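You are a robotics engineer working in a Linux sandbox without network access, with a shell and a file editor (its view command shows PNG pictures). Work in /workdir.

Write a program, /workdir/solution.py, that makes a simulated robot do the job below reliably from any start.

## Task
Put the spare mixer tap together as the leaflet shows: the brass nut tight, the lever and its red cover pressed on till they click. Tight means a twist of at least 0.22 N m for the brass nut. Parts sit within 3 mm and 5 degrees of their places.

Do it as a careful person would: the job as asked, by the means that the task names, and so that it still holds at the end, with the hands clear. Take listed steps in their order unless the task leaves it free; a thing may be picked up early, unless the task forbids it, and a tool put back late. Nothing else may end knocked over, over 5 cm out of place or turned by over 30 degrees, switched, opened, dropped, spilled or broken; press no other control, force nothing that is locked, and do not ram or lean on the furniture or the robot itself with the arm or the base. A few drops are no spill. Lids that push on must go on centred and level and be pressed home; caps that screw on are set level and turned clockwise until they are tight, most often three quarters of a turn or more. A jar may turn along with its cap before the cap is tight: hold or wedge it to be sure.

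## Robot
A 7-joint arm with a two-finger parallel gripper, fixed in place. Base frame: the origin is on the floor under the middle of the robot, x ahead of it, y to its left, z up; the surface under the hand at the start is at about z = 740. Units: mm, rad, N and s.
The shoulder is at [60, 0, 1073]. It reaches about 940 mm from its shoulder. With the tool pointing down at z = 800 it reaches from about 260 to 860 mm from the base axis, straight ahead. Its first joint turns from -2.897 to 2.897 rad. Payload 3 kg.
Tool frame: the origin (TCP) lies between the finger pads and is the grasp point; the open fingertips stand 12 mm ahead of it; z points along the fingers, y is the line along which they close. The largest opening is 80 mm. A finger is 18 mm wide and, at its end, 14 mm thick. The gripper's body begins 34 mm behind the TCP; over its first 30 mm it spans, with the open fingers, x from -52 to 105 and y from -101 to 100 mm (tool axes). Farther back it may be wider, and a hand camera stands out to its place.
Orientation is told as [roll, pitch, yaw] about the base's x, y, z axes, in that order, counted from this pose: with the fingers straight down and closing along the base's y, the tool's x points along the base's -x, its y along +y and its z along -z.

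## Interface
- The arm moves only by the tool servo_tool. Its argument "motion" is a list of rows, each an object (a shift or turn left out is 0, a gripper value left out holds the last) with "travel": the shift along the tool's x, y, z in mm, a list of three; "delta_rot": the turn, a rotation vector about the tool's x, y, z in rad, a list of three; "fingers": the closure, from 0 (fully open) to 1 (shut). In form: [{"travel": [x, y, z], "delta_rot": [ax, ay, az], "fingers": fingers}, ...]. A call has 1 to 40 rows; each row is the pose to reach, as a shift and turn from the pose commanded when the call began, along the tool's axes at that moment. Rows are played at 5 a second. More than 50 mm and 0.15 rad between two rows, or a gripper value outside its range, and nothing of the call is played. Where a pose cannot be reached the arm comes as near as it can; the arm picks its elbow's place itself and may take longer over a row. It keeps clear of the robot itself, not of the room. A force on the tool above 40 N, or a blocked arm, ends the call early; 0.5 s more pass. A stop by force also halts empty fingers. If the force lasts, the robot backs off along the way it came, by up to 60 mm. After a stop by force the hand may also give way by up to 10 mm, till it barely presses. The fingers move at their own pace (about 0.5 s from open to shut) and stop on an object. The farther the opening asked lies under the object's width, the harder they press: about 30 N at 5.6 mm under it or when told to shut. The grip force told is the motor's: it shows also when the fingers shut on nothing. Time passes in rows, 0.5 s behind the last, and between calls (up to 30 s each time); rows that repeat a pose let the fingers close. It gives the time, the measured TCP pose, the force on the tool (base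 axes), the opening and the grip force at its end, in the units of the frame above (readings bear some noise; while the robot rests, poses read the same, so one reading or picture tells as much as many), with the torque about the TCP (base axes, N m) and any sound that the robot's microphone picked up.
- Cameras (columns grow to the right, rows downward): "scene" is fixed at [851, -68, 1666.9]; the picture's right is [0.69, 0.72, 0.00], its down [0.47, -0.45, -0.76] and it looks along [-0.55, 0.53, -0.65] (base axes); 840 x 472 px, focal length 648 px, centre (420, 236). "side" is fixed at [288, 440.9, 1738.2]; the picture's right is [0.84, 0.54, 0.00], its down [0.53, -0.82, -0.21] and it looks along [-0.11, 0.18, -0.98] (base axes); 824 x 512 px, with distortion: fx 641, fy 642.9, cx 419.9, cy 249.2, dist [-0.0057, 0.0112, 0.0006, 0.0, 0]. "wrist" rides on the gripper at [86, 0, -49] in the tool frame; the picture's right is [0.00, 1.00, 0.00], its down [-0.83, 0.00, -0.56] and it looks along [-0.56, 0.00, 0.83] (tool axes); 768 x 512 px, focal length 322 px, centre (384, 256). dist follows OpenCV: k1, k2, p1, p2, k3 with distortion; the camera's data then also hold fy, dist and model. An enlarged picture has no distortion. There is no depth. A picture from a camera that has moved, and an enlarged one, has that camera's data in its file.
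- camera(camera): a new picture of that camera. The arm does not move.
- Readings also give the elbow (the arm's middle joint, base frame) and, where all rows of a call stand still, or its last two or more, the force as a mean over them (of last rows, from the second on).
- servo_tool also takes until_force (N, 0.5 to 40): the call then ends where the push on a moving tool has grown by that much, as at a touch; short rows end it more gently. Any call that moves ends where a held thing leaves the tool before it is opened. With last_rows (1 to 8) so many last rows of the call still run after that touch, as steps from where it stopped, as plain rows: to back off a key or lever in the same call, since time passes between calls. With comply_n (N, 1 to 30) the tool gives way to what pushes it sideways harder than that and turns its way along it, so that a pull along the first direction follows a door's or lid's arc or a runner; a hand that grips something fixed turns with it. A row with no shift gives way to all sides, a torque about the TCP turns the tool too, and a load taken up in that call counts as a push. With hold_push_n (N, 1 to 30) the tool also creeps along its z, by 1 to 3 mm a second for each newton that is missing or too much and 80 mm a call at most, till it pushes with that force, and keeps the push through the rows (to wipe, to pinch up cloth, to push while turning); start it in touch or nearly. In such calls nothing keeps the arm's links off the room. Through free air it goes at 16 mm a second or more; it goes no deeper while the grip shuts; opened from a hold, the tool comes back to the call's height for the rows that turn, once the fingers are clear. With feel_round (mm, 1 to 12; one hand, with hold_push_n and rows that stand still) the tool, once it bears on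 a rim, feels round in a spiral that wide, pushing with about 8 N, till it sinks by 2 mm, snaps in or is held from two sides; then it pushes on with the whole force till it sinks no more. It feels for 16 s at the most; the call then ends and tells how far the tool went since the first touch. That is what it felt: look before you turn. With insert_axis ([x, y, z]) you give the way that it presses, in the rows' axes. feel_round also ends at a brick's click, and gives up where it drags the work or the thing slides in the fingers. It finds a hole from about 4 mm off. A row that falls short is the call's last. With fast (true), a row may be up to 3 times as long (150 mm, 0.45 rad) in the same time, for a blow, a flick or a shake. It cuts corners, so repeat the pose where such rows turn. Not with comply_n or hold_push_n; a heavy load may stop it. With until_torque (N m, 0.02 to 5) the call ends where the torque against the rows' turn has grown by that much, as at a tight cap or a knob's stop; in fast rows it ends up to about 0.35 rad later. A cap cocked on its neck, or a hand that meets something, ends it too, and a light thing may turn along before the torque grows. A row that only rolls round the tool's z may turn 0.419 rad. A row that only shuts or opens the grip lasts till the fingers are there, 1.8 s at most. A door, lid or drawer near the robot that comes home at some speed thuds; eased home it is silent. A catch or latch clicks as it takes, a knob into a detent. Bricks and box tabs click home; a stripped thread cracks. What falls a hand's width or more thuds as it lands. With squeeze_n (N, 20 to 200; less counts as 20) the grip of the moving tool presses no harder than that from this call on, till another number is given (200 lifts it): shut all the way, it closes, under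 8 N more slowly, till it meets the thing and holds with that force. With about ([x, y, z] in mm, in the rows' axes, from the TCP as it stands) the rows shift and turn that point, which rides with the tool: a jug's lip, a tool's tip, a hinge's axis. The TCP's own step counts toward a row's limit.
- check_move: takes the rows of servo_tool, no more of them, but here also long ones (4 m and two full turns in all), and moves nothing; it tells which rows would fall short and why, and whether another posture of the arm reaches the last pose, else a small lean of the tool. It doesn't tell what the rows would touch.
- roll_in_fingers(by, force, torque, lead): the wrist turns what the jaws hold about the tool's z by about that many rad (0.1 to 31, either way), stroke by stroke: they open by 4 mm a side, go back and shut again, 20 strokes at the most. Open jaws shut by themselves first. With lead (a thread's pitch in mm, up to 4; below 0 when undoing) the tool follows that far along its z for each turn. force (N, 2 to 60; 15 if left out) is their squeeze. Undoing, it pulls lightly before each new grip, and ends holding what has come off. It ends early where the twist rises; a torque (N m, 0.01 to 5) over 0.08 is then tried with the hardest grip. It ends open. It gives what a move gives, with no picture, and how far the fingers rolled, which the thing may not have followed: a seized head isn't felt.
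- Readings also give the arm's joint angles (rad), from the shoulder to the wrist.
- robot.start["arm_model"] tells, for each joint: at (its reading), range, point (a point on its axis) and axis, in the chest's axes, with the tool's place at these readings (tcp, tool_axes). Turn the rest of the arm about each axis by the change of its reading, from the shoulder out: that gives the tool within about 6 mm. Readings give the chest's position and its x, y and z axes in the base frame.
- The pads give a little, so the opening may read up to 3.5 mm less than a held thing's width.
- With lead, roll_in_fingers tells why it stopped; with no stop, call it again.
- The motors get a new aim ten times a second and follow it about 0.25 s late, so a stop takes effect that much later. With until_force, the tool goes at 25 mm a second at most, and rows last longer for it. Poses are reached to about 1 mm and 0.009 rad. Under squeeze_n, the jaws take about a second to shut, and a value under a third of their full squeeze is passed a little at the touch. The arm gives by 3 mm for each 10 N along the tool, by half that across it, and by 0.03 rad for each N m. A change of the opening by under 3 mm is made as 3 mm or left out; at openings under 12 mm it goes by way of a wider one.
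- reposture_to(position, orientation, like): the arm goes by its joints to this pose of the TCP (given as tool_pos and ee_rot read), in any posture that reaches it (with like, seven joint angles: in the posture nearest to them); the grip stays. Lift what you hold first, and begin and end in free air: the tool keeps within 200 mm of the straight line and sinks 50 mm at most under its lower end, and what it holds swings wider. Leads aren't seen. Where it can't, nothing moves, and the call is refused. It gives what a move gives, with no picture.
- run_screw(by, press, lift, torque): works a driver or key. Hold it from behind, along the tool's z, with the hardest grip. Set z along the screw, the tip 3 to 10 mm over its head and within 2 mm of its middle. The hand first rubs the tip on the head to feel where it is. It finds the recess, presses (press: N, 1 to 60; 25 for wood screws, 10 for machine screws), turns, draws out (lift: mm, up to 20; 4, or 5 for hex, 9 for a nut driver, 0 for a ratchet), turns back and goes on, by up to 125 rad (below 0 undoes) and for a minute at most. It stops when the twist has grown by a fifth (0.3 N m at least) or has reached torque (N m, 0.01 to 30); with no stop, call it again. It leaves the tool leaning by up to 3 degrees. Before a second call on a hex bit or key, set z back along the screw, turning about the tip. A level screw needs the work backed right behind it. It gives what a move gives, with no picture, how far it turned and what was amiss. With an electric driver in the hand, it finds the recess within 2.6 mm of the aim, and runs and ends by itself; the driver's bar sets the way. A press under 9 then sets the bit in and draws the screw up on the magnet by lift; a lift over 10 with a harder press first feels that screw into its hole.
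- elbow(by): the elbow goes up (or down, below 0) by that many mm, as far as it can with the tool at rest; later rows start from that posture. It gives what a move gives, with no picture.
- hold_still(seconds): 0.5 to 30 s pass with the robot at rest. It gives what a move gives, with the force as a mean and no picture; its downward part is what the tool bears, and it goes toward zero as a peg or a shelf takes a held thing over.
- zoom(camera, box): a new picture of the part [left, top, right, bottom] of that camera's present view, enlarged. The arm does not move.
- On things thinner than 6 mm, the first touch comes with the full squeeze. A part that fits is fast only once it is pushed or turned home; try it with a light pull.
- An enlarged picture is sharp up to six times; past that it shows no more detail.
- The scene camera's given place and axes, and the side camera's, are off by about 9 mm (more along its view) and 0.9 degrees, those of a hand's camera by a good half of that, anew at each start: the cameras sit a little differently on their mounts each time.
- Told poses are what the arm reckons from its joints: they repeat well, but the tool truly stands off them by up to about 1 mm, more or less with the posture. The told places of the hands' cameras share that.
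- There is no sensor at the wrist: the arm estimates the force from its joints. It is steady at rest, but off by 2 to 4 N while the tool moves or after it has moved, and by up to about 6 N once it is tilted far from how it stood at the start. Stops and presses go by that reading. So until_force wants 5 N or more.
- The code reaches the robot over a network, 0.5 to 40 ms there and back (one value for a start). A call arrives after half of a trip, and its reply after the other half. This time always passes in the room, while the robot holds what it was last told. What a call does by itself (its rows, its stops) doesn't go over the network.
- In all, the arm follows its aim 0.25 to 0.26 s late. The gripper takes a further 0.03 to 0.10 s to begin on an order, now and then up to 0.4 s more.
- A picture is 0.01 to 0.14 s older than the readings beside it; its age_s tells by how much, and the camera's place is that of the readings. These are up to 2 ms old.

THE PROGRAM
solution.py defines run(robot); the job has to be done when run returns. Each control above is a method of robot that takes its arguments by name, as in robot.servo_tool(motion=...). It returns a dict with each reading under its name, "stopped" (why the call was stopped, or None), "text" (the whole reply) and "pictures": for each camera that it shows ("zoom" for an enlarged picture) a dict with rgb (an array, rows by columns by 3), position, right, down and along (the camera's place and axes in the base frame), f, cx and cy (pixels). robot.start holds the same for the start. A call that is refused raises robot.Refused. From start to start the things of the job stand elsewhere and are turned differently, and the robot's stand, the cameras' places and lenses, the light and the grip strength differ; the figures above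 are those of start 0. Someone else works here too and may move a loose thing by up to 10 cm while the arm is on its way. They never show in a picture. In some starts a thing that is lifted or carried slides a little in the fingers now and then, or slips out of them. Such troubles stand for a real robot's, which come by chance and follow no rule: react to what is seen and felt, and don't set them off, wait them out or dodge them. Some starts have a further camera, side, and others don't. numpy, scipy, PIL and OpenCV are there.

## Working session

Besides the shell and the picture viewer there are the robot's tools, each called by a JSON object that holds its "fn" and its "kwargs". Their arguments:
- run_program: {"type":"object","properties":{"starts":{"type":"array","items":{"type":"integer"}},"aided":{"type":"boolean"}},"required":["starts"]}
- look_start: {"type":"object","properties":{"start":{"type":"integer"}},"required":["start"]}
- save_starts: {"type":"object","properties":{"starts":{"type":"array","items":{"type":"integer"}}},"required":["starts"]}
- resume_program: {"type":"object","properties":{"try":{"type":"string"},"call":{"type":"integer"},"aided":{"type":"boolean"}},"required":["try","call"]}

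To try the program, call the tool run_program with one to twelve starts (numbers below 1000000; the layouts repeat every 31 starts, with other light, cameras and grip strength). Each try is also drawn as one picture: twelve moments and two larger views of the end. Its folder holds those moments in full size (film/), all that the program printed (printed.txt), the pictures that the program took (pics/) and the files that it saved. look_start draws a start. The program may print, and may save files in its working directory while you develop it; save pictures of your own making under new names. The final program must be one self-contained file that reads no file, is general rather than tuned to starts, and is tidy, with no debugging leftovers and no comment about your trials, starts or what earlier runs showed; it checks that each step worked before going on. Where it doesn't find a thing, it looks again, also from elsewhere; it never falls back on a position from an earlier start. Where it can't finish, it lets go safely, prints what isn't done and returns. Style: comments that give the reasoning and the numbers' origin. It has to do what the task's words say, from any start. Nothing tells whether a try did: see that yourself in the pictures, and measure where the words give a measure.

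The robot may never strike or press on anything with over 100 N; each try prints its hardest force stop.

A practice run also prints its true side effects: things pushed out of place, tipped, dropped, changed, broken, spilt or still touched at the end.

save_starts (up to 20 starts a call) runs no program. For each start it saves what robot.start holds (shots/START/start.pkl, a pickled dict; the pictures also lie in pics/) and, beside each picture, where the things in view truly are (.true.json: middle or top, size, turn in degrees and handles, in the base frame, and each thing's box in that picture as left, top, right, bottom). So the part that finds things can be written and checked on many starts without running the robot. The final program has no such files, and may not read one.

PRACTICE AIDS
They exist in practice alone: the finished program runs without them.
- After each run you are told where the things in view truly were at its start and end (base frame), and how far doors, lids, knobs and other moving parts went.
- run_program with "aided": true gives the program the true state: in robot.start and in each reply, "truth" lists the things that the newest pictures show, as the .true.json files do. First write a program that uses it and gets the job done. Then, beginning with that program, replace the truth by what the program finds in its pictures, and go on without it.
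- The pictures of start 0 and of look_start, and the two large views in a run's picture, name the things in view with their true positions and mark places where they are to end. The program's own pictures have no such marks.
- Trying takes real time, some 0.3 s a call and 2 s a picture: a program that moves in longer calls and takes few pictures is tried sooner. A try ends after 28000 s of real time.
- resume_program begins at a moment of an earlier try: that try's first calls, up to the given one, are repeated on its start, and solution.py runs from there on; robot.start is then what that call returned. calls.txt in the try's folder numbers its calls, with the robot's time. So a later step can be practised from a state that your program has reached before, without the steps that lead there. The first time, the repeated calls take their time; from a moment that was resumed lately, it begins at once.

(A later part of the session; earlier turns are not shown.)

```bash
cd /workdir; cat src/h_job.py
```

```text
# ----------------------------------------------------------------------------------------------- the job

TOUCH = 6.0         # the force reading is off by up to 4 N while the arm moves
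# Where the hand camera stands for a survey, as (bearing from the tap's, distance from the shoulder).
SURVEYS = (((0.49, 520), (0.35, 350), (0, 350), (0, 560), (-0.35, 350), (-0.49, 520)),
           ((0.62, 380), (0.25, 600), (0.17, 270), (-0.2, 270), (-0.25, 600), (-0.66, 380)))
DROPPED = 3         # the first three rings fall the last of their way; the spout drives them home
FASTENED = ('brass nut', 'lever', 'red cover')


class Job:
    def __init__(self, robot):
        self.robot, self.arm = robot, Arm(robot)
        self.bench = None
        self.step = 0
        self.part = self.grasp = self.held = None       # what the hand carries; `held` is its pose in the tool frame
        self.unseen = []        # the parts that the last search didn't find
        self.pending = None     # the step's part once it has left the hand, and whether it was mounted or lost

    # Looking

    def survey_pictures(self, towards, stands):
        """Pictures from 340 over the bench, which is above everything on it. The box leaves out the fingers."""
        arm, pictures = self.arm, []
        poses = [hand_pose(SHOULDER * X + level(towards + angle) * (radius + 86) + Z * (TABLE + 340))
                 for angle, radius in stands]
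        if wrap(bearing(arm.tool.t) - towards) < 0:
            poses.reverse()
        for pose in poses:
            self.travel(pose, 80)
            pictures.append(arm.picture((106, 0, 661, 370)))
        return pictures

    def find_tap(self):
        """Finds the tap's body, the hand camera's true place and then the parts."""
        arm, scene = self.arm, self.robot.start['pictures']['scene']
        guesses = post_candidates([View(scene, bench_colour([scene]))], (0, 0), 900)[:2]
        for towards in [bearing(g) for g in guesses] + [bearing(arm.tool.t) + angle for angle in (-0.6, 0.6)]:
            pictures = self.survey_pictures(towards, SURVEYS[0])
            arm.bench = bench_colour(pictures)
            views = [View(p, arm.bench, MOUNT) for p in pictures]
            for post in post_candidates(views, SHOULDER + level(towards) * 600, 350)[:2]:
                if self.measure_tap(post):
                    self.bench.survey([View(p, arm.bench, arm.mount) for p in pictures])
                    return
        raise Trouble("the tap's body wasn't found")

    def measure_tap(self, post):
        arm = self.arm
        for swings, opening in (((-1.6, 0, 1.6), 56), ((2.6, 0.8, -1.0), 40)):
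            views = []
            for swing in swings:
                self.travel(hand_pose(post + Z * 175, swing), 80)
                views.append(arm.look_at(post + np.vstack([ring(12) * 60, ring(12) * 22 + Z * POST_TOP]), 8))
            arm.grip(opening)
            fingers = arm.look((160, 310, 608, 512))
            mount, tap, quality = calibrate(views, fingers, standing(post, plate_yaw(views, post)))
            print('TAP', tap.t, tap.yaw, quality, (MOUNT.inv() @ mount).t)  #DBG
            if quality > 0.55:      # a true match finds 0.7 of the edges or more, a false one about 0.35
                arm.mount, self.bench = mount, Bench(tap)
                return True
        return False

    def search(self):
        """Surveys the bench afresh; if a part doesn't show, from a second set of places too."""
        pictures = []
        for stands in SURVEYS:
            pictures += self.survey_pictures(bearing(self.bench.tap.t), stands)
            self.bench.survey([View(p, self.arm.bench, self.arm.mount) for p in pictures])
            self.unseen = self.bench.missing()
            if not self.unseen:
                return

    def look_again(self, part):
        """Measures a part from close by, just before it is taken."""
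        view = self.arm.look_at(part.pose(part.shape.points), 15)
        tipped = part.pose.tilt > 0.06 or part.name == 'spout' or self.bench.on_tap(part)
        spread = [3, 3, 1.5, 0.05, 0.04, 0.04] if tipped else [4, 4, 0.4, 0, 0, 0.06 * (not part.round)]
        others = self.bench.things([part])
        pose, edges = fit([view], part.shape, part.pose, spread, turn(Z * part.pose.yaw), 10, others)
        colours = colour_match([view], part.shape, pose, others)
        print('AGAIN', part.name, pose.t, pose.t - part.pose.t, turn_of(pose.R @ part.pose.R.T), round(edges, 2), colours)  #DBG
        if not plain_match(edges, colours):
            part.pose = None
            raise Trouble(f"the {part.name} isn't where it was")
        moved, part.pose = apart(part.shape, pose, part.pose), pose
        self.bench.rest(part)
        if moved > 7:
            raise Trouble(f'the {part.name} lies {moved:.0f} mm from where it was')

    def look_in_hand(self):
        """Measures how the part sits in the fingers. It can slide along the pads and turn between them."""
        arm, part = self.arm, self.part
        guess = arm.tool @ self.held
        view = arm.look_at(guess(part.shape.points[part.shape.points[:, 0] > -90]), 12)
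        sag = 0.06 if part.recipe.holds[0].offset else 0.008
        for spread, reach in (([1.5, 0.3, 1.2, sag, 0.05, 0.02], 6), ([5, 0.6, 5, 2 * sag, 0.2, 0.08], 15)):
            pose, edges = fit([view], part.shape, guess, spread, arm.tool.R, reach)
            print('HELD', part.name, (pose.t - guess.t) @ arm.tool.R, turn_of(pose.R @ guess.R.T) @ arm.tool.R * 57.3, round(edges, 2))  #DBG
            if edges > 0.55:
                self.held = arm.tool.inv() @ pose
                return
        raise Trouble(f"the {part.name} doesn't show in the fingers as it should")

    def look_on_tap(self, part, from_here):
        """Looks for the step's part on the tap and notes its pose, or None. True if it sits in its seat."""
        arm, tap = self.arm, self.bench.tap
        seat, others = tap.shifted(Z * SEATS[self.step]), self.bench.things([part])
        highest = max(part.recipe.entry, SEATS[self.step]) + 3
        both = np.vstack([pose(part.shape.points) for pose in (seat, tap.shifted(Z * highest))])

        def match(views, guess, spread, reach):
            pose, edges = fit(views, part.shape, guess, spread + [0.06 * (not part.round)], tap.R, reach, others)
            colours = colour_match(views, part.shape, pose, others)
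            print('SEAT', part.name, len(views), pose.t - seat.t, turn_of(pose.R @ seat.R.T) * 57.3, round(edges, 2), colours)  #DBG
            return (edges if plain_match(edges, colours) else 0), pose

        def seated(views):
            quality, pose = match(views, seat, [0.5, 0.5, 1.0, 0.015, 0.015], 4)
            part.pose = pose if quality else None
            turned = 0 if part.round else abs(wrap(pose.yaw - seat.yaw))        # 0.04 moves the spout's middle by 3
            return quality > 0 and pose.tilt < 0.07 and turned < 0.028 and np.linalg.norm(pose.t - seat.t) < 2.2

        if from_here and seated([arm.look_at(seat(part.shape.points), 12)]):
            return True
        views = []
        for swing in (-0.9, 0.9):
            self.travel(hand_pose(tap.t + Z * (highest + 85), swing), 80)
            views.append(arm.look_at(both, 12))
        if seated(views):
            return True
        if part.pose is None:
            quality, pose = max((match(views, tap.shifted(Z * height), [2.5, 2.5, 3.5, 0.12, 0.12], 10)
                                 for height in np.arange(highest - 3, SEATS[self.step], -7)), key=lambda m: m[0])
            part.pose = pose if quality else None
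        return False

    # Moving

    def holding(self):
        """The pads give by up to 3.5 mm."""
        return max(2.0, self.grasp.width - 5) < self.arm.opening < self.grasp.width + 4

    def check_hold(self):
        if self.part is not None and not self.holding():
            raise Trouble(f'the {self.part.name} slipped in the fingers')

    def travel_height(self, goal):
        """The lowest height at which hand and load pass over everything."""
        start = self.arm.tool
        lowest = max(start.t[2], goal.t[2])
        if self.bench is None:
            return lowest
        points = np.vstack([finger_points(opening)[::3] for opening in (20, 80)])
        if self.part is not None:
            points = np.vstack([points, self.held(self.part.shape.points[::3])])
        elif np.linalg.norm((goal.t - start.t)[:2]) > 30:
            lowest = max(lowest, TABLE + 130)        # over any loose thing, also one that was moved unseen
        relief = self.bench.relief([self.part] if self.part else [])
        flat = [Pose(p.R, p.t * [1, 1, 0]) for p in (start, goal)]
        return max(lowest, *(14 - relief.gap(np.vstack([p(points), hand_points(p)]), 14)
                             for p in flat[:1] + poses_between(*flat, 20, 0.12)))

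    def travel(self, goal, opening=None):
        """Goes up, across and down to a pose in free air."""
        arm = self.arm
        for attempt in range(3):
            height = self.travel_height(goal)
            way = [Pose(end.R, (*end.t[:2], height)) for end in (arm.tool, goal) if height > end.t[2] + 1]
            arm.go(*way, goal, stride=42 if self.part is None else 30, opening=opening)
            self.check_hold()
            if arm.stopped:
                raise Trouble('the hand met something on its way')
            if np.linalg.norm(goal.t - arm.tool.t) < 8 and np.linalg.norm(turn_of(goal.R @ arm.tool.R.T)) < 0.04:
                arm.raise_elbow()
                return
            if attempt == 0:
                arm.raise_elbow(always=True)
            elif attempt == 1 and self.rise() > TABLE + 280:
                try:
                    arm.reposture(hand_pose(SHOULDER * X + level(bearing(goal.t)) * 480 + Z * (TABLE + 360)))
                except self.robot.Refused:
                    break
        raise Trouble("the arm doesn't get to where it has to")

    def rise(self):
        """Lifts the hand well over all that stands on the bench. Gives the height that it got to."""
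        self.arm.shift(Z * max(0.0, TABLE + 340 - self.arm.tool.t[2]), stride=20)
        return self.arm.tool.t[2]

    def approach(self, goal, stride=5.0, force=TOUCH):
        """Goes straight to a pose, slowly, till it is there or touches. Gives the way that is left."""
        self.arm.go(goal, stride=stride, spin=0.05, until_force=force)
        self.check_hold()
        return float(np.linalg.norm(goal.t - self.arm.tool.t))

    def take(self, part, grasp):
        arm = self.arm
        part.failed.append(part.pose @ grasp.tool)
        self.travel(part.failed[-1] @ Pose(t=Z * -HOVER), grasp.opening)
        self.look_again(part)
        tool = part.pose @ grasp.tool
        arm.go(tool @ Pose(t=Z * -45), stride=8)
        self.grasp, amiss = grasp, 'met something on their way to'
        if self.approach(tool @ Pose(t=Z * -3)) < 3:
            arm.settle(tool, 0.6, until_force=TOUCH)
            arm.grip(0, squeeze_n=60)       # under a limit the jaws shut slowly; they press no more than 30 N anyway
            amiss = None if self.holding() else "didn't get hold of"
        if amiss:
            self.let_go()
            part.pose = part.pose if self.bench.on_tap(part) else None
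            raise Trouble(f'the fingers {amiss} the {part.name}')
        self.part, self.held, part.failed = part, grasp.tool.inv(), []
        self.held.t[[0, 2]] = arm.tool.inv()(part.pose.t)[[0, 2]]       # the fingers centre it only along their line
        arm.shift(Z * 16, stride=5, until_force=20)
        self.check_hold()
        if arm.stopped:
            self.let_go(part.pose)
            raise Trouble(f"the {part.name} doesn't come free")

    def let_go(self, pose=None):
        """Opens the fingers and draws the hand back along its axis; `pose` is where a held part is left."""
        arm = self.arm
        arm.grip(max(self.grasp.opening, arm.opening + 6 * (self.part is not None)))
        if self.part is not None:
            self.part.pose, self.part = pose, None
        arm.go(arm.tool @ Pose(t=Z * -HOVER), stride=15)

    def set_down(self, pose):
        part = self.part
        self.travel((pose @ self.held.inv()).shifted(Z * 25))
        self.approach((pose @ self.held.inv()).shifted(Z * -3), stride=3)
        pose = self.arm.tool @ self.held
        self.let_go(part.settled(pose) if pose.tilt < 0.7 else pose)

    def put_aside(self):
        """Empties the hand after some trouble. What is still between the fingers is set down on a bare place."""
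        arm, part = self.arm, self.part
        if part is None:
            return
        if arm.opening > 2:
            relief = self.bench.relief([part])
            self.grasp = Grasp(self.held.inv(), arm.opening, min(80, arm.opening + 16))
            spots = free_spots(relief, arm.tool.t, self.bench.tap)
            place = next(places(part, self.grasp, arm.tool.R @ self.held.R, spots, TURNS - bearing(arm.tool.t), relief),
                         None)
            try:
                if place is not None:
                    return self.set_down(place)
            except Trouble:
                pass
            if arm.opening > 2:
                arm.go(Pose(arm.tool.R, (*arm.tool.t[:2], TABLE + 10)), stride=5, until_force=TOUCH)
        self.let_go()
        if part.name == LEAFLET[self.step]:
            self.pending = part, False

    # Mounting

    def tool_for(self, height):
        """The tool pose that has the held part upright over the post, its bottom at this height."""
        pose = self.bench.tap.shifted(Z * height)
        if self.part.round:
            R = self.arm.tool.R @ self.held.R
            pose = Pose(turn_onto(R[:, 2], Z) @ R, pose.t)
        return pose @ self.held.inv()

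    def height_of_part(self):
        return (self.arm.tool @ self.held).t[2] - self.bench.tap.t[2]

    def lower_on(self):
        """Lowers the held part on to the tap till it is home or as far as the hand can follow it."""
        arm, part, recipe = self.arm, self.part, self.part.recipe
        self.travel(at_tap(part, self.grasp, self.bench.tap, recipe.over + 14))
        end = max(recipe.release, SEATS[self.step] - 3)
        for attempt in range(4):
            self.look_in_hand()
            if angle_between(self.held.axis, -Z) > 0.25:
                raise Trouble(f'the {part.name} has turned in the fingers')
            arm.settle(self.tool_for(recipe.over + 5), 1.0)
            if recipe.entry < recipe.over:
                self.approach(self.tool_for(recipe.entry + 4))
            if self.height_of_part() < recipe.entry + 8:
                arm.settle(self.tool_for(recipe.entry + 3))
                self.approach(self.tool_for(max(end, recipe.entry - 7)), stride=1.5)
            if attempt > 1 and self.height_of_part() > recipe.entry - 2.5:
                arm.play([arm.tool] * 2, hold_push_n=8, feel_round=2.5)
                self.check_hold()
            print('ENTRY', part.name, self.height_of_part(), arm.force)  #DBG
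            if self.height_of_part() < recipe.entry - (0.5 if part.name == 'base seal' else 2.5):
                # A part that rubs, or that meets a ring which hangs on the post, needs a firmer push.
                for force in (TOUCH, 15):
                    if self.height_of_part() > max(end, SEATS[self.step]) + (0 if force == TOUCH else 5.5) + 1:
                        self.approach(self.tool_for(end), stride=4 if force == TOUCH else 2, force=force)
                print('DOWN', part.name, self.height_of_part(), arm.force)  #DBG
                return
            arm.go(self.tool_for(recipe.over + 10), stride=4)
        raise Trouble(f"the {part.name} doesn't go on")

    def push_down(self, ring_pose):
        """Frees a ring that has cocked on the post: the fingers straddle the post and press the ring's high side."""
        post = self.bench.tap.t
        swing = wrap(2 * (heading(ring_pose.axis) + np.pi / 2 - bearing(post))) / 2
        above = hand_pose(post + Z * (POST_TOP + 20), swing)
        self.travel(above.shifted(Z * 15), 46)
        self.arm.settle(above, 0.6)
        self.approach(above.shifted(Z * -50), stride=3, force=10)       # till the hand's face is 4 over the post
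        self.arm.go(above.shifted(Z * 40), stride=10)

    def centre_on_nut(self, height):
        """Opens the fingers, turns them back and stands the hand true over the post."""
        arm = self.arm
        arm.grip(self.grasp.opening)
        arm.unwind()
        arm.raise_elbow()
        arm.settle(hand_pose(self.bench.tap.t + Z * (height + self.part.recipe.heights[0]), swing_of(arm.tool)), 0.6)

    def twist_nut(self):
        """One stroke with the hardest grip. Gives the twist that the nut held against it, in N m.

        Joint friction scatters the readings by 0.07 N m, so many are taken, the first with open fingers for a zero.
        The pads slip in jerks, and the nut keeps the twist of their peaks: hence the upper quartile.
        """
        arm = self.arm
        self.centre_on_nut(SEATS[self.step])
        zero = np.mean(arm.wind(8))
        arm.grip(0, squeeze_n=200)
        torques = arm.wind(20)
        twist = np.percentile(torques, 75) - zero
        arm.grip(self.grasp.opening)
        print('TWIST', twist, zero, torques)  #DBG
        return twist

    def tighten(self):
        """Screws the nut down its three turns of 1.5 pitch, and proves the twist with some room over 0.22 N m."""
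        arm, rolled, stiff = self.arm, 0.0, False
        if np.linalg.norm(self.held.t[:2]) > 1.2:
            self.centre_on_nut(self.height_of_part())
        while rolled < 30 and not stiff:
            if rolled:
                self.centre_on_nut(SEATS[self.step] + max(0, 18 - rolled) * 1.5 / (2 * np.pi))
            arm.note(self.robot.roll_in_fingers(by=max(4, 18 - rolled), force=20, torque=0.3, lead=1.5))
            rolled += max(1, arm.reply['fingers rolled'])
            stiff = 'twist' in str(arm.stopped)
            if stiff and rolled < 10:       # it sits askew on the thread
                arm.note(self.robot.roll_in_fingers(by=-rolled - 3, force=20, lead=-1.5))
                self.centre_on_nut(self.height_of_part())
                self.let_go(arm.tool @ self.held)
                raise Trouble('the brass nut jams on its thread')
        # A weak grip slips at little over 0.3 N m; then the roll's stop at that twist stands as the proof.
        if not any(self.twist_nut() > 0.28 for _ in range(4)) and not stiff:
            self.let_go(self.bench.tap.shifted(Z * SEATS[self.step]))
            raise Stuck("the brass nut doesn't get tight")

    def press(self, clicks):
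        """Pushes the held part till it clicks. If the grip is too weak for that, the fingertips press on its top."""
        arm, name = self.arm, self.part.name
        for force in (15, 21, 28):
            if arm.clicks == clicks:
                arm.shift(Z * -14, stride=1, until_force=force)
        top = self.bench.tap.shifted(Z * SEATS[self.step])(self.part.shape.points[self.part.shape.points[:, 0] > -10])
        if arm.clicks == clicks:
            self.let_go(self.bench.tap.shifted(Z * SEATS[self.step]))
            over = Pose(fingers_down(arm.tool.yaw + np.pi), (*self.bench.tap.t[:2], top[:, 2].max() + 12))
            arm.go(over.shifted(Z * 15), stride=10, opening=0)
            arm.go(over.shifted(Z * -16), stride=1.5, until_force=36)
            arm.go(over.shifted(Z * HOVER), stride=10)
        if arm.clicks == clicks:
            raise Stuck(f"the {name} doesn't click")

    def mount(self):
        part, clicks = self.part, self.arm.clicks
        self.lower_on()
        if part.name == 'brass nut':
            self.tighten()
        elif part.name in FASTENED:
            self.press(clicks)
        if self.part is not None:
            self.let_go(self.bench.tap.shifted(Z * SEATS[self.step]))
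        self.pending = part, True

    # The steps

    def next_move(self):
        """The part to take, its grasp, and the pose to set it down in or None to mount it."""
        bench, name = self.bench, LEAFLET[self.step]
        for part in bench.parts:
            if bench.on_tap(part) and not part.fitted:
                grasp = next(mounting_grasps(part, bench.relief([part]), bench.tap), None)
                if grasp is None:
                    raise Stuck(f"the {part.name} hangs on the tap where the fingers can't take it")
                return part, grasp, None
        if bench.missing() == self.unseen and name not in self.unseen:
            try:
                return plan_step(bench, self.step)
            except Stuck:
                pass                # things may have been moved since they were seen
        self.search()
        if name in self.unseen:
            raise Stuck(f"the {name} wasn't found")
        return plan_step(bench, self.step)

    def in_place(self, part, mounted):
        """Whether the step's part is in place, now that the hand has let it go on the tap or has lost it."""
        if mounted and part.name in FASTENED:       # the twist or the click has told
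            return True
        seated = self.look_on_tap(part, mounted)
        if not seated and self.step < DROPPED and self.bench.on_tap(part) and 72 < part.pose.t[2] - TABLE < POST_TOP:
            self.push_down(part.pose)
            seated = self.look_on_tap(part, True)
        if seated:
            return part.name not in FASTENED
        if part.pose is not None:       # a ring that hangs out of the fingers' reach is driven home by the spout
            return self.step < DROPPED and part.pose.t[2] < TABLE + 76
        if not mounted:
            return False
        # It was felt going on. If it lies nowhere else it is on, though the light may not show it.
        self.search()
        return part.name in self.unseen

    def do_step(self):
        """Works at the present step till its part is in place."""
        troubles = 0
        for _ in range(18):
            try:
                self.put_aside()
                pending, self.pending = self.pending, None
                if pending and self.in_place(*pending):
                    return self.bench.note_fitted(pending[0], self.step)
                part, grasp, place = self.next_move()
                print('=====', self.step, part.name, 'mount' if place is None else place.t, grasp.tool.t, grasp.opening)  #DBG
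                self.take(part, grasp)
                if place is None:
                    self.mount()
                else:
                    self.set_down(place)
            except Trouble as trouble:
                print('TROUBLE', trouble)  #DBG
                troubles += 1
                if troubles == 8:
                    raise
        raise Stuck(f"the {LEAFLET[self.step]} doesn't come to sit in its place")

    def stand_clear(self):
        """Leaves the hand empty, open and well over the bench."""
        try:
            self.put_aside()
            self.rise()
        except (Trouble, self.robot.Refused) as trouble:
            print(f"The hand isn't clear: {trouble}.")


def run(robot):
    job = Job(robot)
    try:
        job.find_tap()
        for job.step in range(len(LEAFLET)):
            job.do_step()
        print('The tap is put together.')
    except (Trouble, Stuck, robot.Refused) as trouble:
        print(f'Stopped: {trouble}. Not done: {", ".join(LEAFLET[job.step:])}.')
    job.stand_clear()
```

```bash
cd /workdir; cat src/d_find0.py src/f_find.py
```

```text
def post_candidates(views, centre, radius):
    """Places where a tall brass tube stands on a dark plate, the likeliest first."""
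    ticks = np.arange(-radius, radius + 1, 6.0)
    floor = np.stack(np.meshgrid(centre[0] + ticks, centre[1] + ticks, [TABLE], indexing='ij'), -1)[:, :, 0]

    def mean(stuff, offsets):
        return np.mean([shared_likeness(views, stuff, floor + o) for o in offsets], 0)

    tube = mean('brass', [h * Z + o for h in (20, 45, 70, 95, 110) for o in ring(3) * 10])
    score = tube * (0.5 + mean('dark', ring(12) * 38 + PLATE_TOP * Z)) - mean('brass', ring(12) * 60 + 60 * Z)
    score[np.linalg.norm(floor[..., :2], axis=-1) > 900] = 0          # beyond the arm: the leaflet's drawings
    peaks = (score == maximum_filter(score, 15)) & (score > 0.35)
    return list(floor[peaks][np.argsort(-score[peaks])])


def plate_yaw(views, post):
    """How the plate is turned, by its dark corners and its two metal tabs. Its y points away from the robot."""
    yaws = bearing(post) + np.linspace(-np.pi, 0, 61)
    corners = list(itertools.product((-43, 43), (-43, 43), [PLATE_TOP]))
    tabs = list(itertools.product((-66, -58, 58, 66), (-7, 7), [2]))
    score = sum(shared_likeness(views, stuff, np.stack([standing(post, y)(points) for y in yaws])).mean(1)
                for stuff, points in (('dark', corners), ('chrome', tabs)))
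    return yaws[np.argmax(gaussian_filter1d(score, 1.5))]


# ----------------------------------------------------------------------------------------- finding things

VERBOSE = False  #DBG
def some(items, count):
    return items[np.linspace(0, len(items) - 1, count).astype(int)]


def disc(width):
    return cv2.getStructuringElement(cv2.MORPH_ELLIPSE, (int(width) | 1,) * 2)


def apart(shape, one, other):
    """How far two poses of a shape lie apart, in mm. A turn about its own axis counts only if it shows."""
    points = np.array([shape.middle, (0, 0, 0)])
    return float(np.linalg.norm(one(points) - other(points), axis=1).max())


def marks(shape, rest, count=48):
    """Points where the shape at rest shows its colour (weight over 0), and points just beside it."""
    points, rise = rest(shape.points), shape.normals @ rest.R[2]
    on_top = (rise > 0.7) & ~shape.hides(shape.points, rest.inv()(Z * 5000))
    own = np.flatnonzero(np.where(shape.stuff == 'chrome', on_top, rise > -0.5))    # chrome sides mirror the bench
    beside = (points[own][:, None] + ring(8) * 11).reshape(-1, 3)
    clear = some(np.flatnonzero(cKDTree(points[:, :2]).query(beside[:, :2])[0] > 6), count)
    stuffs = shape.stuff[np.r_[some(own, count), own[clear // 8]]]
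    # In a slanted view a tall thing's sides cover some of the points beside it, so these count for less.
    against = 1.0 if 'chrome' in stuffs else min(1.0, 25 / np.ptp(points[:, 2]))
    return np.vstack([points[some(own, count)], beside[clear]]), stuffs, np.repeat([1, -against], count) / count


class Chart:
    """The views laid over a grid round the tap, layer by layer. A thing's colour gathers where it truly is."""
    STEP = 3.0
    CORNER, CELLS = np.array([-720.0, -450.0, 0.0]), (480, 290, 42)     # in the tap's axes

    def __init__(self, views, tap):
        self.views, self.frame = views, Pose(tap.R, (*tap.t[:2], TABLE)) @ Pose(t=self.CORNER)
        self.floor = self.frame(np.moveaxis(np.indices(self.CELLS[:2] + (1,)), 0, -1)[:, :, 0] * self.STEP)
        self.unexplained = [v.open_pixels().copy() for v in views]
        self.stacks = {}

    def to_pixel(self, view, layer):
        """The homography from one layer of the grid to a view."""
        grid = view.camera.inv() @ self.frame
        lens = np.array([[view.focal, 0, view.centre[0]], [0, view.focal, view.centre[1]], [0, 0, 1]])
        return lens @ np.c_[grid.R[:, 1], grid.R[:, 0], grid.t / self.STEP + grid.R[:, 2] * layer]

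    def laid(self, images, layer):
        """The sum of one image for each view, as they fall on a layer."""
        return sum(cv2.warpPerspective(image, self.to_pixel(view, layer), self.CELLS[1::-1],
                                       flags=cv2.INTER_LINEAR | cv2.WARP_INVERSE_MAP)
                   for view, image in zip(self.views, images))

    def layers(self, stuff, layers):
        """For each cell, the likeness to a material as a mean over the views that show the cell."""
        images = [np.dstack([v.likeness_map(stuff) * u, u]) for v, u in zip(self.views, self.unexplained)]
        sums = (self.laid(images, layer) for layer in layers)
        return np.dstack([s[..., 0] / np.maximum(s[..., 1], 1.4) for s in sums])       # one view alone counts less

    def stack(self, stuff):
        if stuff not in self.stacks:
            self.stacks[stuff] = self.layers(stuff, range(self.CELLS[2]))
        return self.stacks[stuff]

    def explain(self, shape, pose):
        """Takes a known thing's pixels out, so that they aren't taken for another thing."""
        stuffs = {'chrome' if s == 'white' else s for s in shape.stuff} - {'dark'}
        for view, unexplained in zip(self.views, self.unexplained):
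            outline = np.zeros_like(unexplained)
            radius = int(4 * view.focal / np.linalg.norm(pose.t - view.camera.t)) + 1
            for pixel in np.clip(view.project(pose(shape.points)), -99, 9999).astype(int):
                cv2.circle(outline, pixel.tolist(), radius, 1, -1)
            unexplained[(outline > 0) & (sum(view.likeness_map(s) for s in stuffs) > 0.2)] = 0
        self.stacks = {}

    def blank(self, cells):
        """Takes out the pixels that fall on these cells of the floor."""
        for view, unexplained in zip(self.views, self.unexplained):
            mask = cv2.warpPerspective(cells.astype(np.uint8), self.to_pixel(view, 0), unexplained.shape[::-1])
            unexplained[mask > 0] = 0

    def candidates(self, shape, rests, yaws, count):
        """The poses at which the shape's colours fit best. `rests` holds (pose at rest, mask of allowed cells)."""
        strides = np.array([self.CELLS[1] * self.CELLS[2], self.CELLS[2], 1])
        found = []
        for rest, allowed in rests:
            points, stuffs, weights = marks(shape, rest)
            lead = np.argmin(np.linalg.norm(points - np.median(points[weights > 0], 0), axis=1) + 99 * (weights < 0))
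            layer = round(points[lead, 2] / self.STEP)
            seeds = np.argwhere((self.stack(stuffs[lead])[:, :, layer] > 0.3) & allowed)
            for yaw in yaws if len(seeds) else []:
                steps = np.rint((points - points[lead]) @ turn(Z * yaw).T / self.STEP).astype(int) @ strides
                cells = (seeds @ strides[:2] + layer)[:, None] + steps
                score = sum(self.stack(s).take(cells[:, stuffs == s], mode='clip') @ weights[stuffs == s]
                            for s in set(stuffs))
                for _ in range(count):
                    best = np.argmax(score)
                    spot = standing(np.r_[seeds[best] * self.STEP, 0], yaw) @ Pose(t=-points[lead] * [1, 1, 0])
                    found.append((score[best], self.frame @ spot @ rest))
                    score[np.linalg.norm(seeds - seeds[best], axis=1) * self.STEP < 15] = -1
        kept = []
        for score, pose in sorted(found, key=lambda f: -f[0]):
            if len(kept) < count and score > 0.2 and all(apart(shape, pose, k) > 14 for _, k in kept):
                kept.append((score, pose))
        return kept

    def best(self, shape, rests, yaws, spread, others=(), least=0.45):
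        """The candidate whose edges and colours both fit best, as (quality, pose); None if none fits.

        Things that are there match 0.53 to 0.9 of their edges, chance matches up to 0.43.
        """
        found = []
        for score, pose in self.candidates(shape, rests, yaws, 8):
            if found and max(f[0] for f in found) > 0.7 + score / 2:
                break
            views = [v for v in self.views if v.shows(pose(some(shape.points, 60))).mean() > 0.5]
            views = sorted(views, key=lambda v: np.linalg.norm(v.camera.t - pose.t))[:4]
            if views:
                pose, edges = fit(views, shape, pose, spread, turn(Z * pose.yaw), 3 + 1.2 * spread[0], others)
                if VERBOSE: print('   cand', round(score, 2), pose.t, round(pose.tilt, 2), round(edges, 2), colour_match(views, shape, pose, others), len(views))  #DBG
                if edges > least and (colour_match(views, shape, pose, others) or 0) > 0.5:
                    found.append((edges + score / 2, pose))
        return max(found, key=lambda f: f[0], default=None)


class Part:
    """One part of the kit. `pose` is None while its place isn't known."""

    def __init__(self, name):
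        self.name, self.shape, self.recipe = name, SHAPES[name], RECIPES[name]
        self.pose, self.fitted = None, False
        self.failed = []        # tool poses from which the fingers didn't get it
        self.round = name not in ('spout', 'lever')
        self.upright = turn(Y * -0.26 * (name == 'spout'))      # the spout tips from its hub on to its nozzle

    def settled(self, pose):
        """Where it ends up when it is let go in a pose that is nearly upright."""
        R = turn_onto(pose.R @ self.upright.T @ Z, Z) @ pose.R
        return Pose(R, (*pose.t[:2], TABLE - (self.shape.points @ R[2]).min()))

    def rests(self, upset):
        """The ways it may rest, as (axes, height of what it rests on): as set out or, if `upset`, after a fall."""
        if self.name == 'spout' and not upset:
            # It tips more or less where one end is on the board. On its side, the nozzle lies 0.1 rad lower.
            ways = [(turn(Y * -pitch), 0) for pitch in (0.19, 0.26)]
            ways += [(turn(Y * -pitch), BOARD_TOP) for pitch in (0, 0.26, 0.35)]
            return ways + [(turn(Y * -0.1) @ turn(X * roll), 0) for roll in (np.pi / 2, -np.pi / 2)]
        if self.name == 'spout':
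            return [(turn(Y * -pitch) @ turn(X * roll), height) for roll in (1.57, -1.57, 0.5, -0.5, 3.14)
                    for pitch, height in ((-0.1, 0), (0.15, BOARD_TOP), (0.3, RAIL_TOP))]
        if self.shape.size[2] < 6:
            tilts = [turn(0.3 * way) for way in ring(8)] if upset else [np.eye(3)]
            return [(R, height) for R in tilts for height in ((0,) if upset else (0, BOARD_TOP, RAIL_TOP))]
        rolls = (np.pi, np.pi / 2, -np.pi / 2)[:2 if self.round else 3] if upset else (0,)
        return [(turn(X * roll), height) for roll in rolls for height in (0, BOARD_TOP)]


class Bench:
    """What stands where."""
    # Things that are hard to mistake come first; each one found is no longer mistaken for a later one.
    SEARCH_ORDER = ('slip ring', 'base seal', 'dome cover', 'cartridge', 'spout', 'lever', 'plinth ring')

    def __init__(self, tap):
        self.tap = tap
        self.parts = [Part(name) for name in LEAFLET]
        self.fixed, self.leaflets, self.clutter = [(BODY, tap)], np.zeros((0, 3)), np.zeros((0, 3))

    def missing(self):
        return [p.name for p in self.parts if p.pose is None]

    def note_fitted(self, part, step):
        if part.pose is not None and not self.on_tap(part):       # a search has swapped the two slip rings
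            part = next(p for p in self.parts if p.name == part.name and p.pose is None)
        part.fitted, part.pose = True, self.tap.shifted(Z * SEATS[step])

    def on_tap(self, part):
        return part.pose is not None and np.linalg.norm((part.pose.t - self.tap.t)[:2]) < 25

    def things(self, without=()):
        return self.fixed + [(p.shape, p.pose) for p in self.parts if p.pose is not None and p not in without]

    def survey(self, views):
        """Finds all that isn't on the tap yet, afresh."""
        chart = Chart(views, self.tap)
        loose = [p for p in self.parts if not self.on_tap(p)]
        for part in loose:
            part.pose = None
        self.fixed = [(BODY, self.tap)]
        wood = chart.layers('bench', [0]) + chart.layers('dark', [0])
        on_bench = (cv2.blur(wood, (41, 41)) > 0.4) & (np.linalg.norm(chart.floor[..., :2], axis=-1) < 960)
        free = on_bench & ~self.find_leaflets(chart)
        for shape, pose in self.things():
            chart.explain(shape, pose)
        for shape, yaws, spread in ((BOARD, np.arange(-0.8, 0.8, 0.05), [5, 5, 0, 0, 0, 0.05]),
                                    (POT, [0], [8, 8, 0, 0, 0, 0])):
            found = chart.best(shape, [(Pose(), free)], yaws, spread, least=0.3)    # nothing else has their looks
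            if found:
                self.fixed.append((shape, found[1]))
        self.fixed += [(KNOB, pose) for score, pose in chart.candidates(KNOB, [(Pose(), free)], [0], 3) if score > 0.62]
        support = Relief(np.vstack([pose(shape.points) for shape, pose in self.fixed])).under(chart.floor, 16) - TABLE
        order = sorted(loose, key=lambda p: (self.SEARCH_ORDER + (p.name,)).index(p.name))
        for upset, part in itertools.product((False, True), order):
            if part.pose is None:
                self.find_part(chart, part, upset, free, support)
        # Whatever else isn't bare bench, or wasn't seen, counts as 30 high: the tallest of the other kit's flat parts.
        strange = cv2.morphologyEx((chart.layers('bench', [0]) < 0.25).astype(np.uint8), cv2.MORPH_OPEN, np.ones((4, 4)))
        cells = chart.floor[strange > 0]
        known = cKDTree(np.vstack([pose(shape.points)[:, :2] for shape, pose in self.things()]))
        self.clutter = cells[np.isinf(known.query(cells[:, :2], distance_upper_bound=35)[0])] + Z * 30

    def find_leaflets(self, chart):
        """Notes the leaflets as obstacles; gives the cells that they cover. They are 265 high and lean 0.44 rad."""
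        grey = chart.layers('chrome', [0])[..., 0] > 0.4
        seen = chart.laid(chart.unexplained, 0) > 0.5
        # Behind a leaflet's foot there is no bare bench, and the foot is longer than the lever.
        shown, bare = (np.cumsum(c[:, ::-1], 1)[:, ::-1] for c in (seen, chart.layers('bench', [0])[..., 0] > 0.5))
        paper = (grey & (bare < 0.2 * shown)) | ~seen
        paper = cv2.morphologyEx(paper.astype(np.uint8), cv2.MORPH_OPEN, np.ones((47, 3)))
        paper = cv2.morphologyEx(cv2.dilate(paper, np.ones((1, 7))) * grey, cv2.MORPH_OPEN, np.ones((13, 3)))
        paper = np.maximum.accumulate((paper > 0) & (self.tap.inv()(chart.floor)[..., 1] > 0), 1)
        chart.blank(cv2.dilate(paper.astype(np.uint8), disc(5)))
        # Seen from aside, a leaflet's top covers bench beyond its ends. There the border of the paper runs steeply.
        first = np.where(paper.any(1), paper.argmax(1), -1)
        even = maximum_filter(first, 7) + maximum_filter(-first, 7) <= 2
        columns = np.flatnonzero(maximum_filter(even & (first >= 0), 7))
        feet = chart.floor[columns, first[columns]]
        feet = feet[self.tap.inv()(feet)[:, 1] < 310]
        upward = Z + np.tan(0.44) * self.tap.R[:, 1]
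        self.leaflets = (feet[:, None] + np.outer(np.arange(0, 270, 4.0), upward)).reshape(-1, 3)
        return paper

    def find_part(self, chart, part, upset, free, support):
        rests = []
        for R, height in part.rests(upset):
            hub = part.shape.points[part.shape.points[:, 0] > -30]
            rest = Pose(R, Z * (height - (hub @ R[2]).min()))
            rests.append((rest, free & (support > height - 3) if part.name != 'spout' else free))
        turnable = not part.round or (upset and part.shape.size[2] > 6)
        yaws = np.arange(72) * np.pi / 36 if turnable else [0]
        if part.name == 'spout' or upset:
            spread = [5, 5, 4, 0.15, 0.12, 0.08]
        else:
            spread = [3, 3, 1.5, 0.01, 0.01, 0.06 * turnable]
        found = chart.best(part.shape, rests, yaws, spread, self.things()[:1])
        print('FOUND', part.name, upset, found and (round(found[0], 2), found[1].t, round(found[1].tilt, 2)))  #DBG
        if found:
            part.pose = found[1]
            chart.explain(part.shape, part.pose)
            self.rest(part)

    def rest(self, part):
        """Sets an upright part exactly on what is under it: pictures tell the height worse than the bench does."""
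        if part.pose.tilt < 0.06 and not self.on_tap(part):
            foot = part.pose(part.shape.points[part.shape.points[:, 2] < 0.5])
            under = Relief(np.vstack([pose(shape.points) for shape, pose in self.fixed])).under(foot, 4)
            drop = part.pose.t[2] - np.percentile(under, 85)
            if abs(drop) < 9:
                part.pose = standing(part.pose.t - Z * drop, part.pose.yaw)

    def relief(self, without=(), more=()):
        """The obstacles, without some parts and with some more (shape, pose)."""
        clutter = self.clutter
        for part in without:
            if part.pose is not None:
                clutter = clutter[cKDTree(part.pose(part.shape.points)).query(clutter, distance_upper_bound=45)[0] > 45]
        points = np.vstack([pose(shape.points) for shape, pose in self.things(without) + list(more)])
        return Relief(np.vstack([points, self.leaflets, clutter]))


class Relief:
    """The height of all that stands on the bench. What clears it can also be lifted straight up."""
    CELL, HALF = 2.0, 620

    def __init__(self, points):
        heights = np.full((2 * self.HALF, 2 * self.HALF), TABLE, np.float32)
        np.maximum.at(heights, self.cells(points), points[:, 2])
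        self.maps = {0: cv2.morphologyEx(heights, cv2.MORPH_CLOSE, np.ones((3, 3)))}       # fills in between points

    def cells(self, points):
        cells = np.clip(np.rint(points[..., :2] / self.CELL).astype(int) + self.HALF, 0, 2 * self.HALF - 1)
        return cells[..., 0], cells[..., 1]

    def under(self, points, margin):
        """The greatest height within a margin round each point."""
        if margin not in self.maps:
            self.maps[margin] = cv2.dilate(self.maps[0], disc(2 * margin / self.CELL))
        return self.maps[margin][self.cells(points)]

    def gap(self, points, margin):
        return (points[..., 2] - self.under(points, margin)).min(-1)

    def room(self, points):
        """How far each point lies from the nearest thing, seen from above."""
        if 'room' not in self.maps:
            bare = (self.maps[0] < TABLE + 3).astype(np.uint8)
            self.maps['room'] = cv2.distanceTransform(bare, cv2.DIST_L2, 5) * self.CELL
        return self.maps['room'][self.cells(points)]
```

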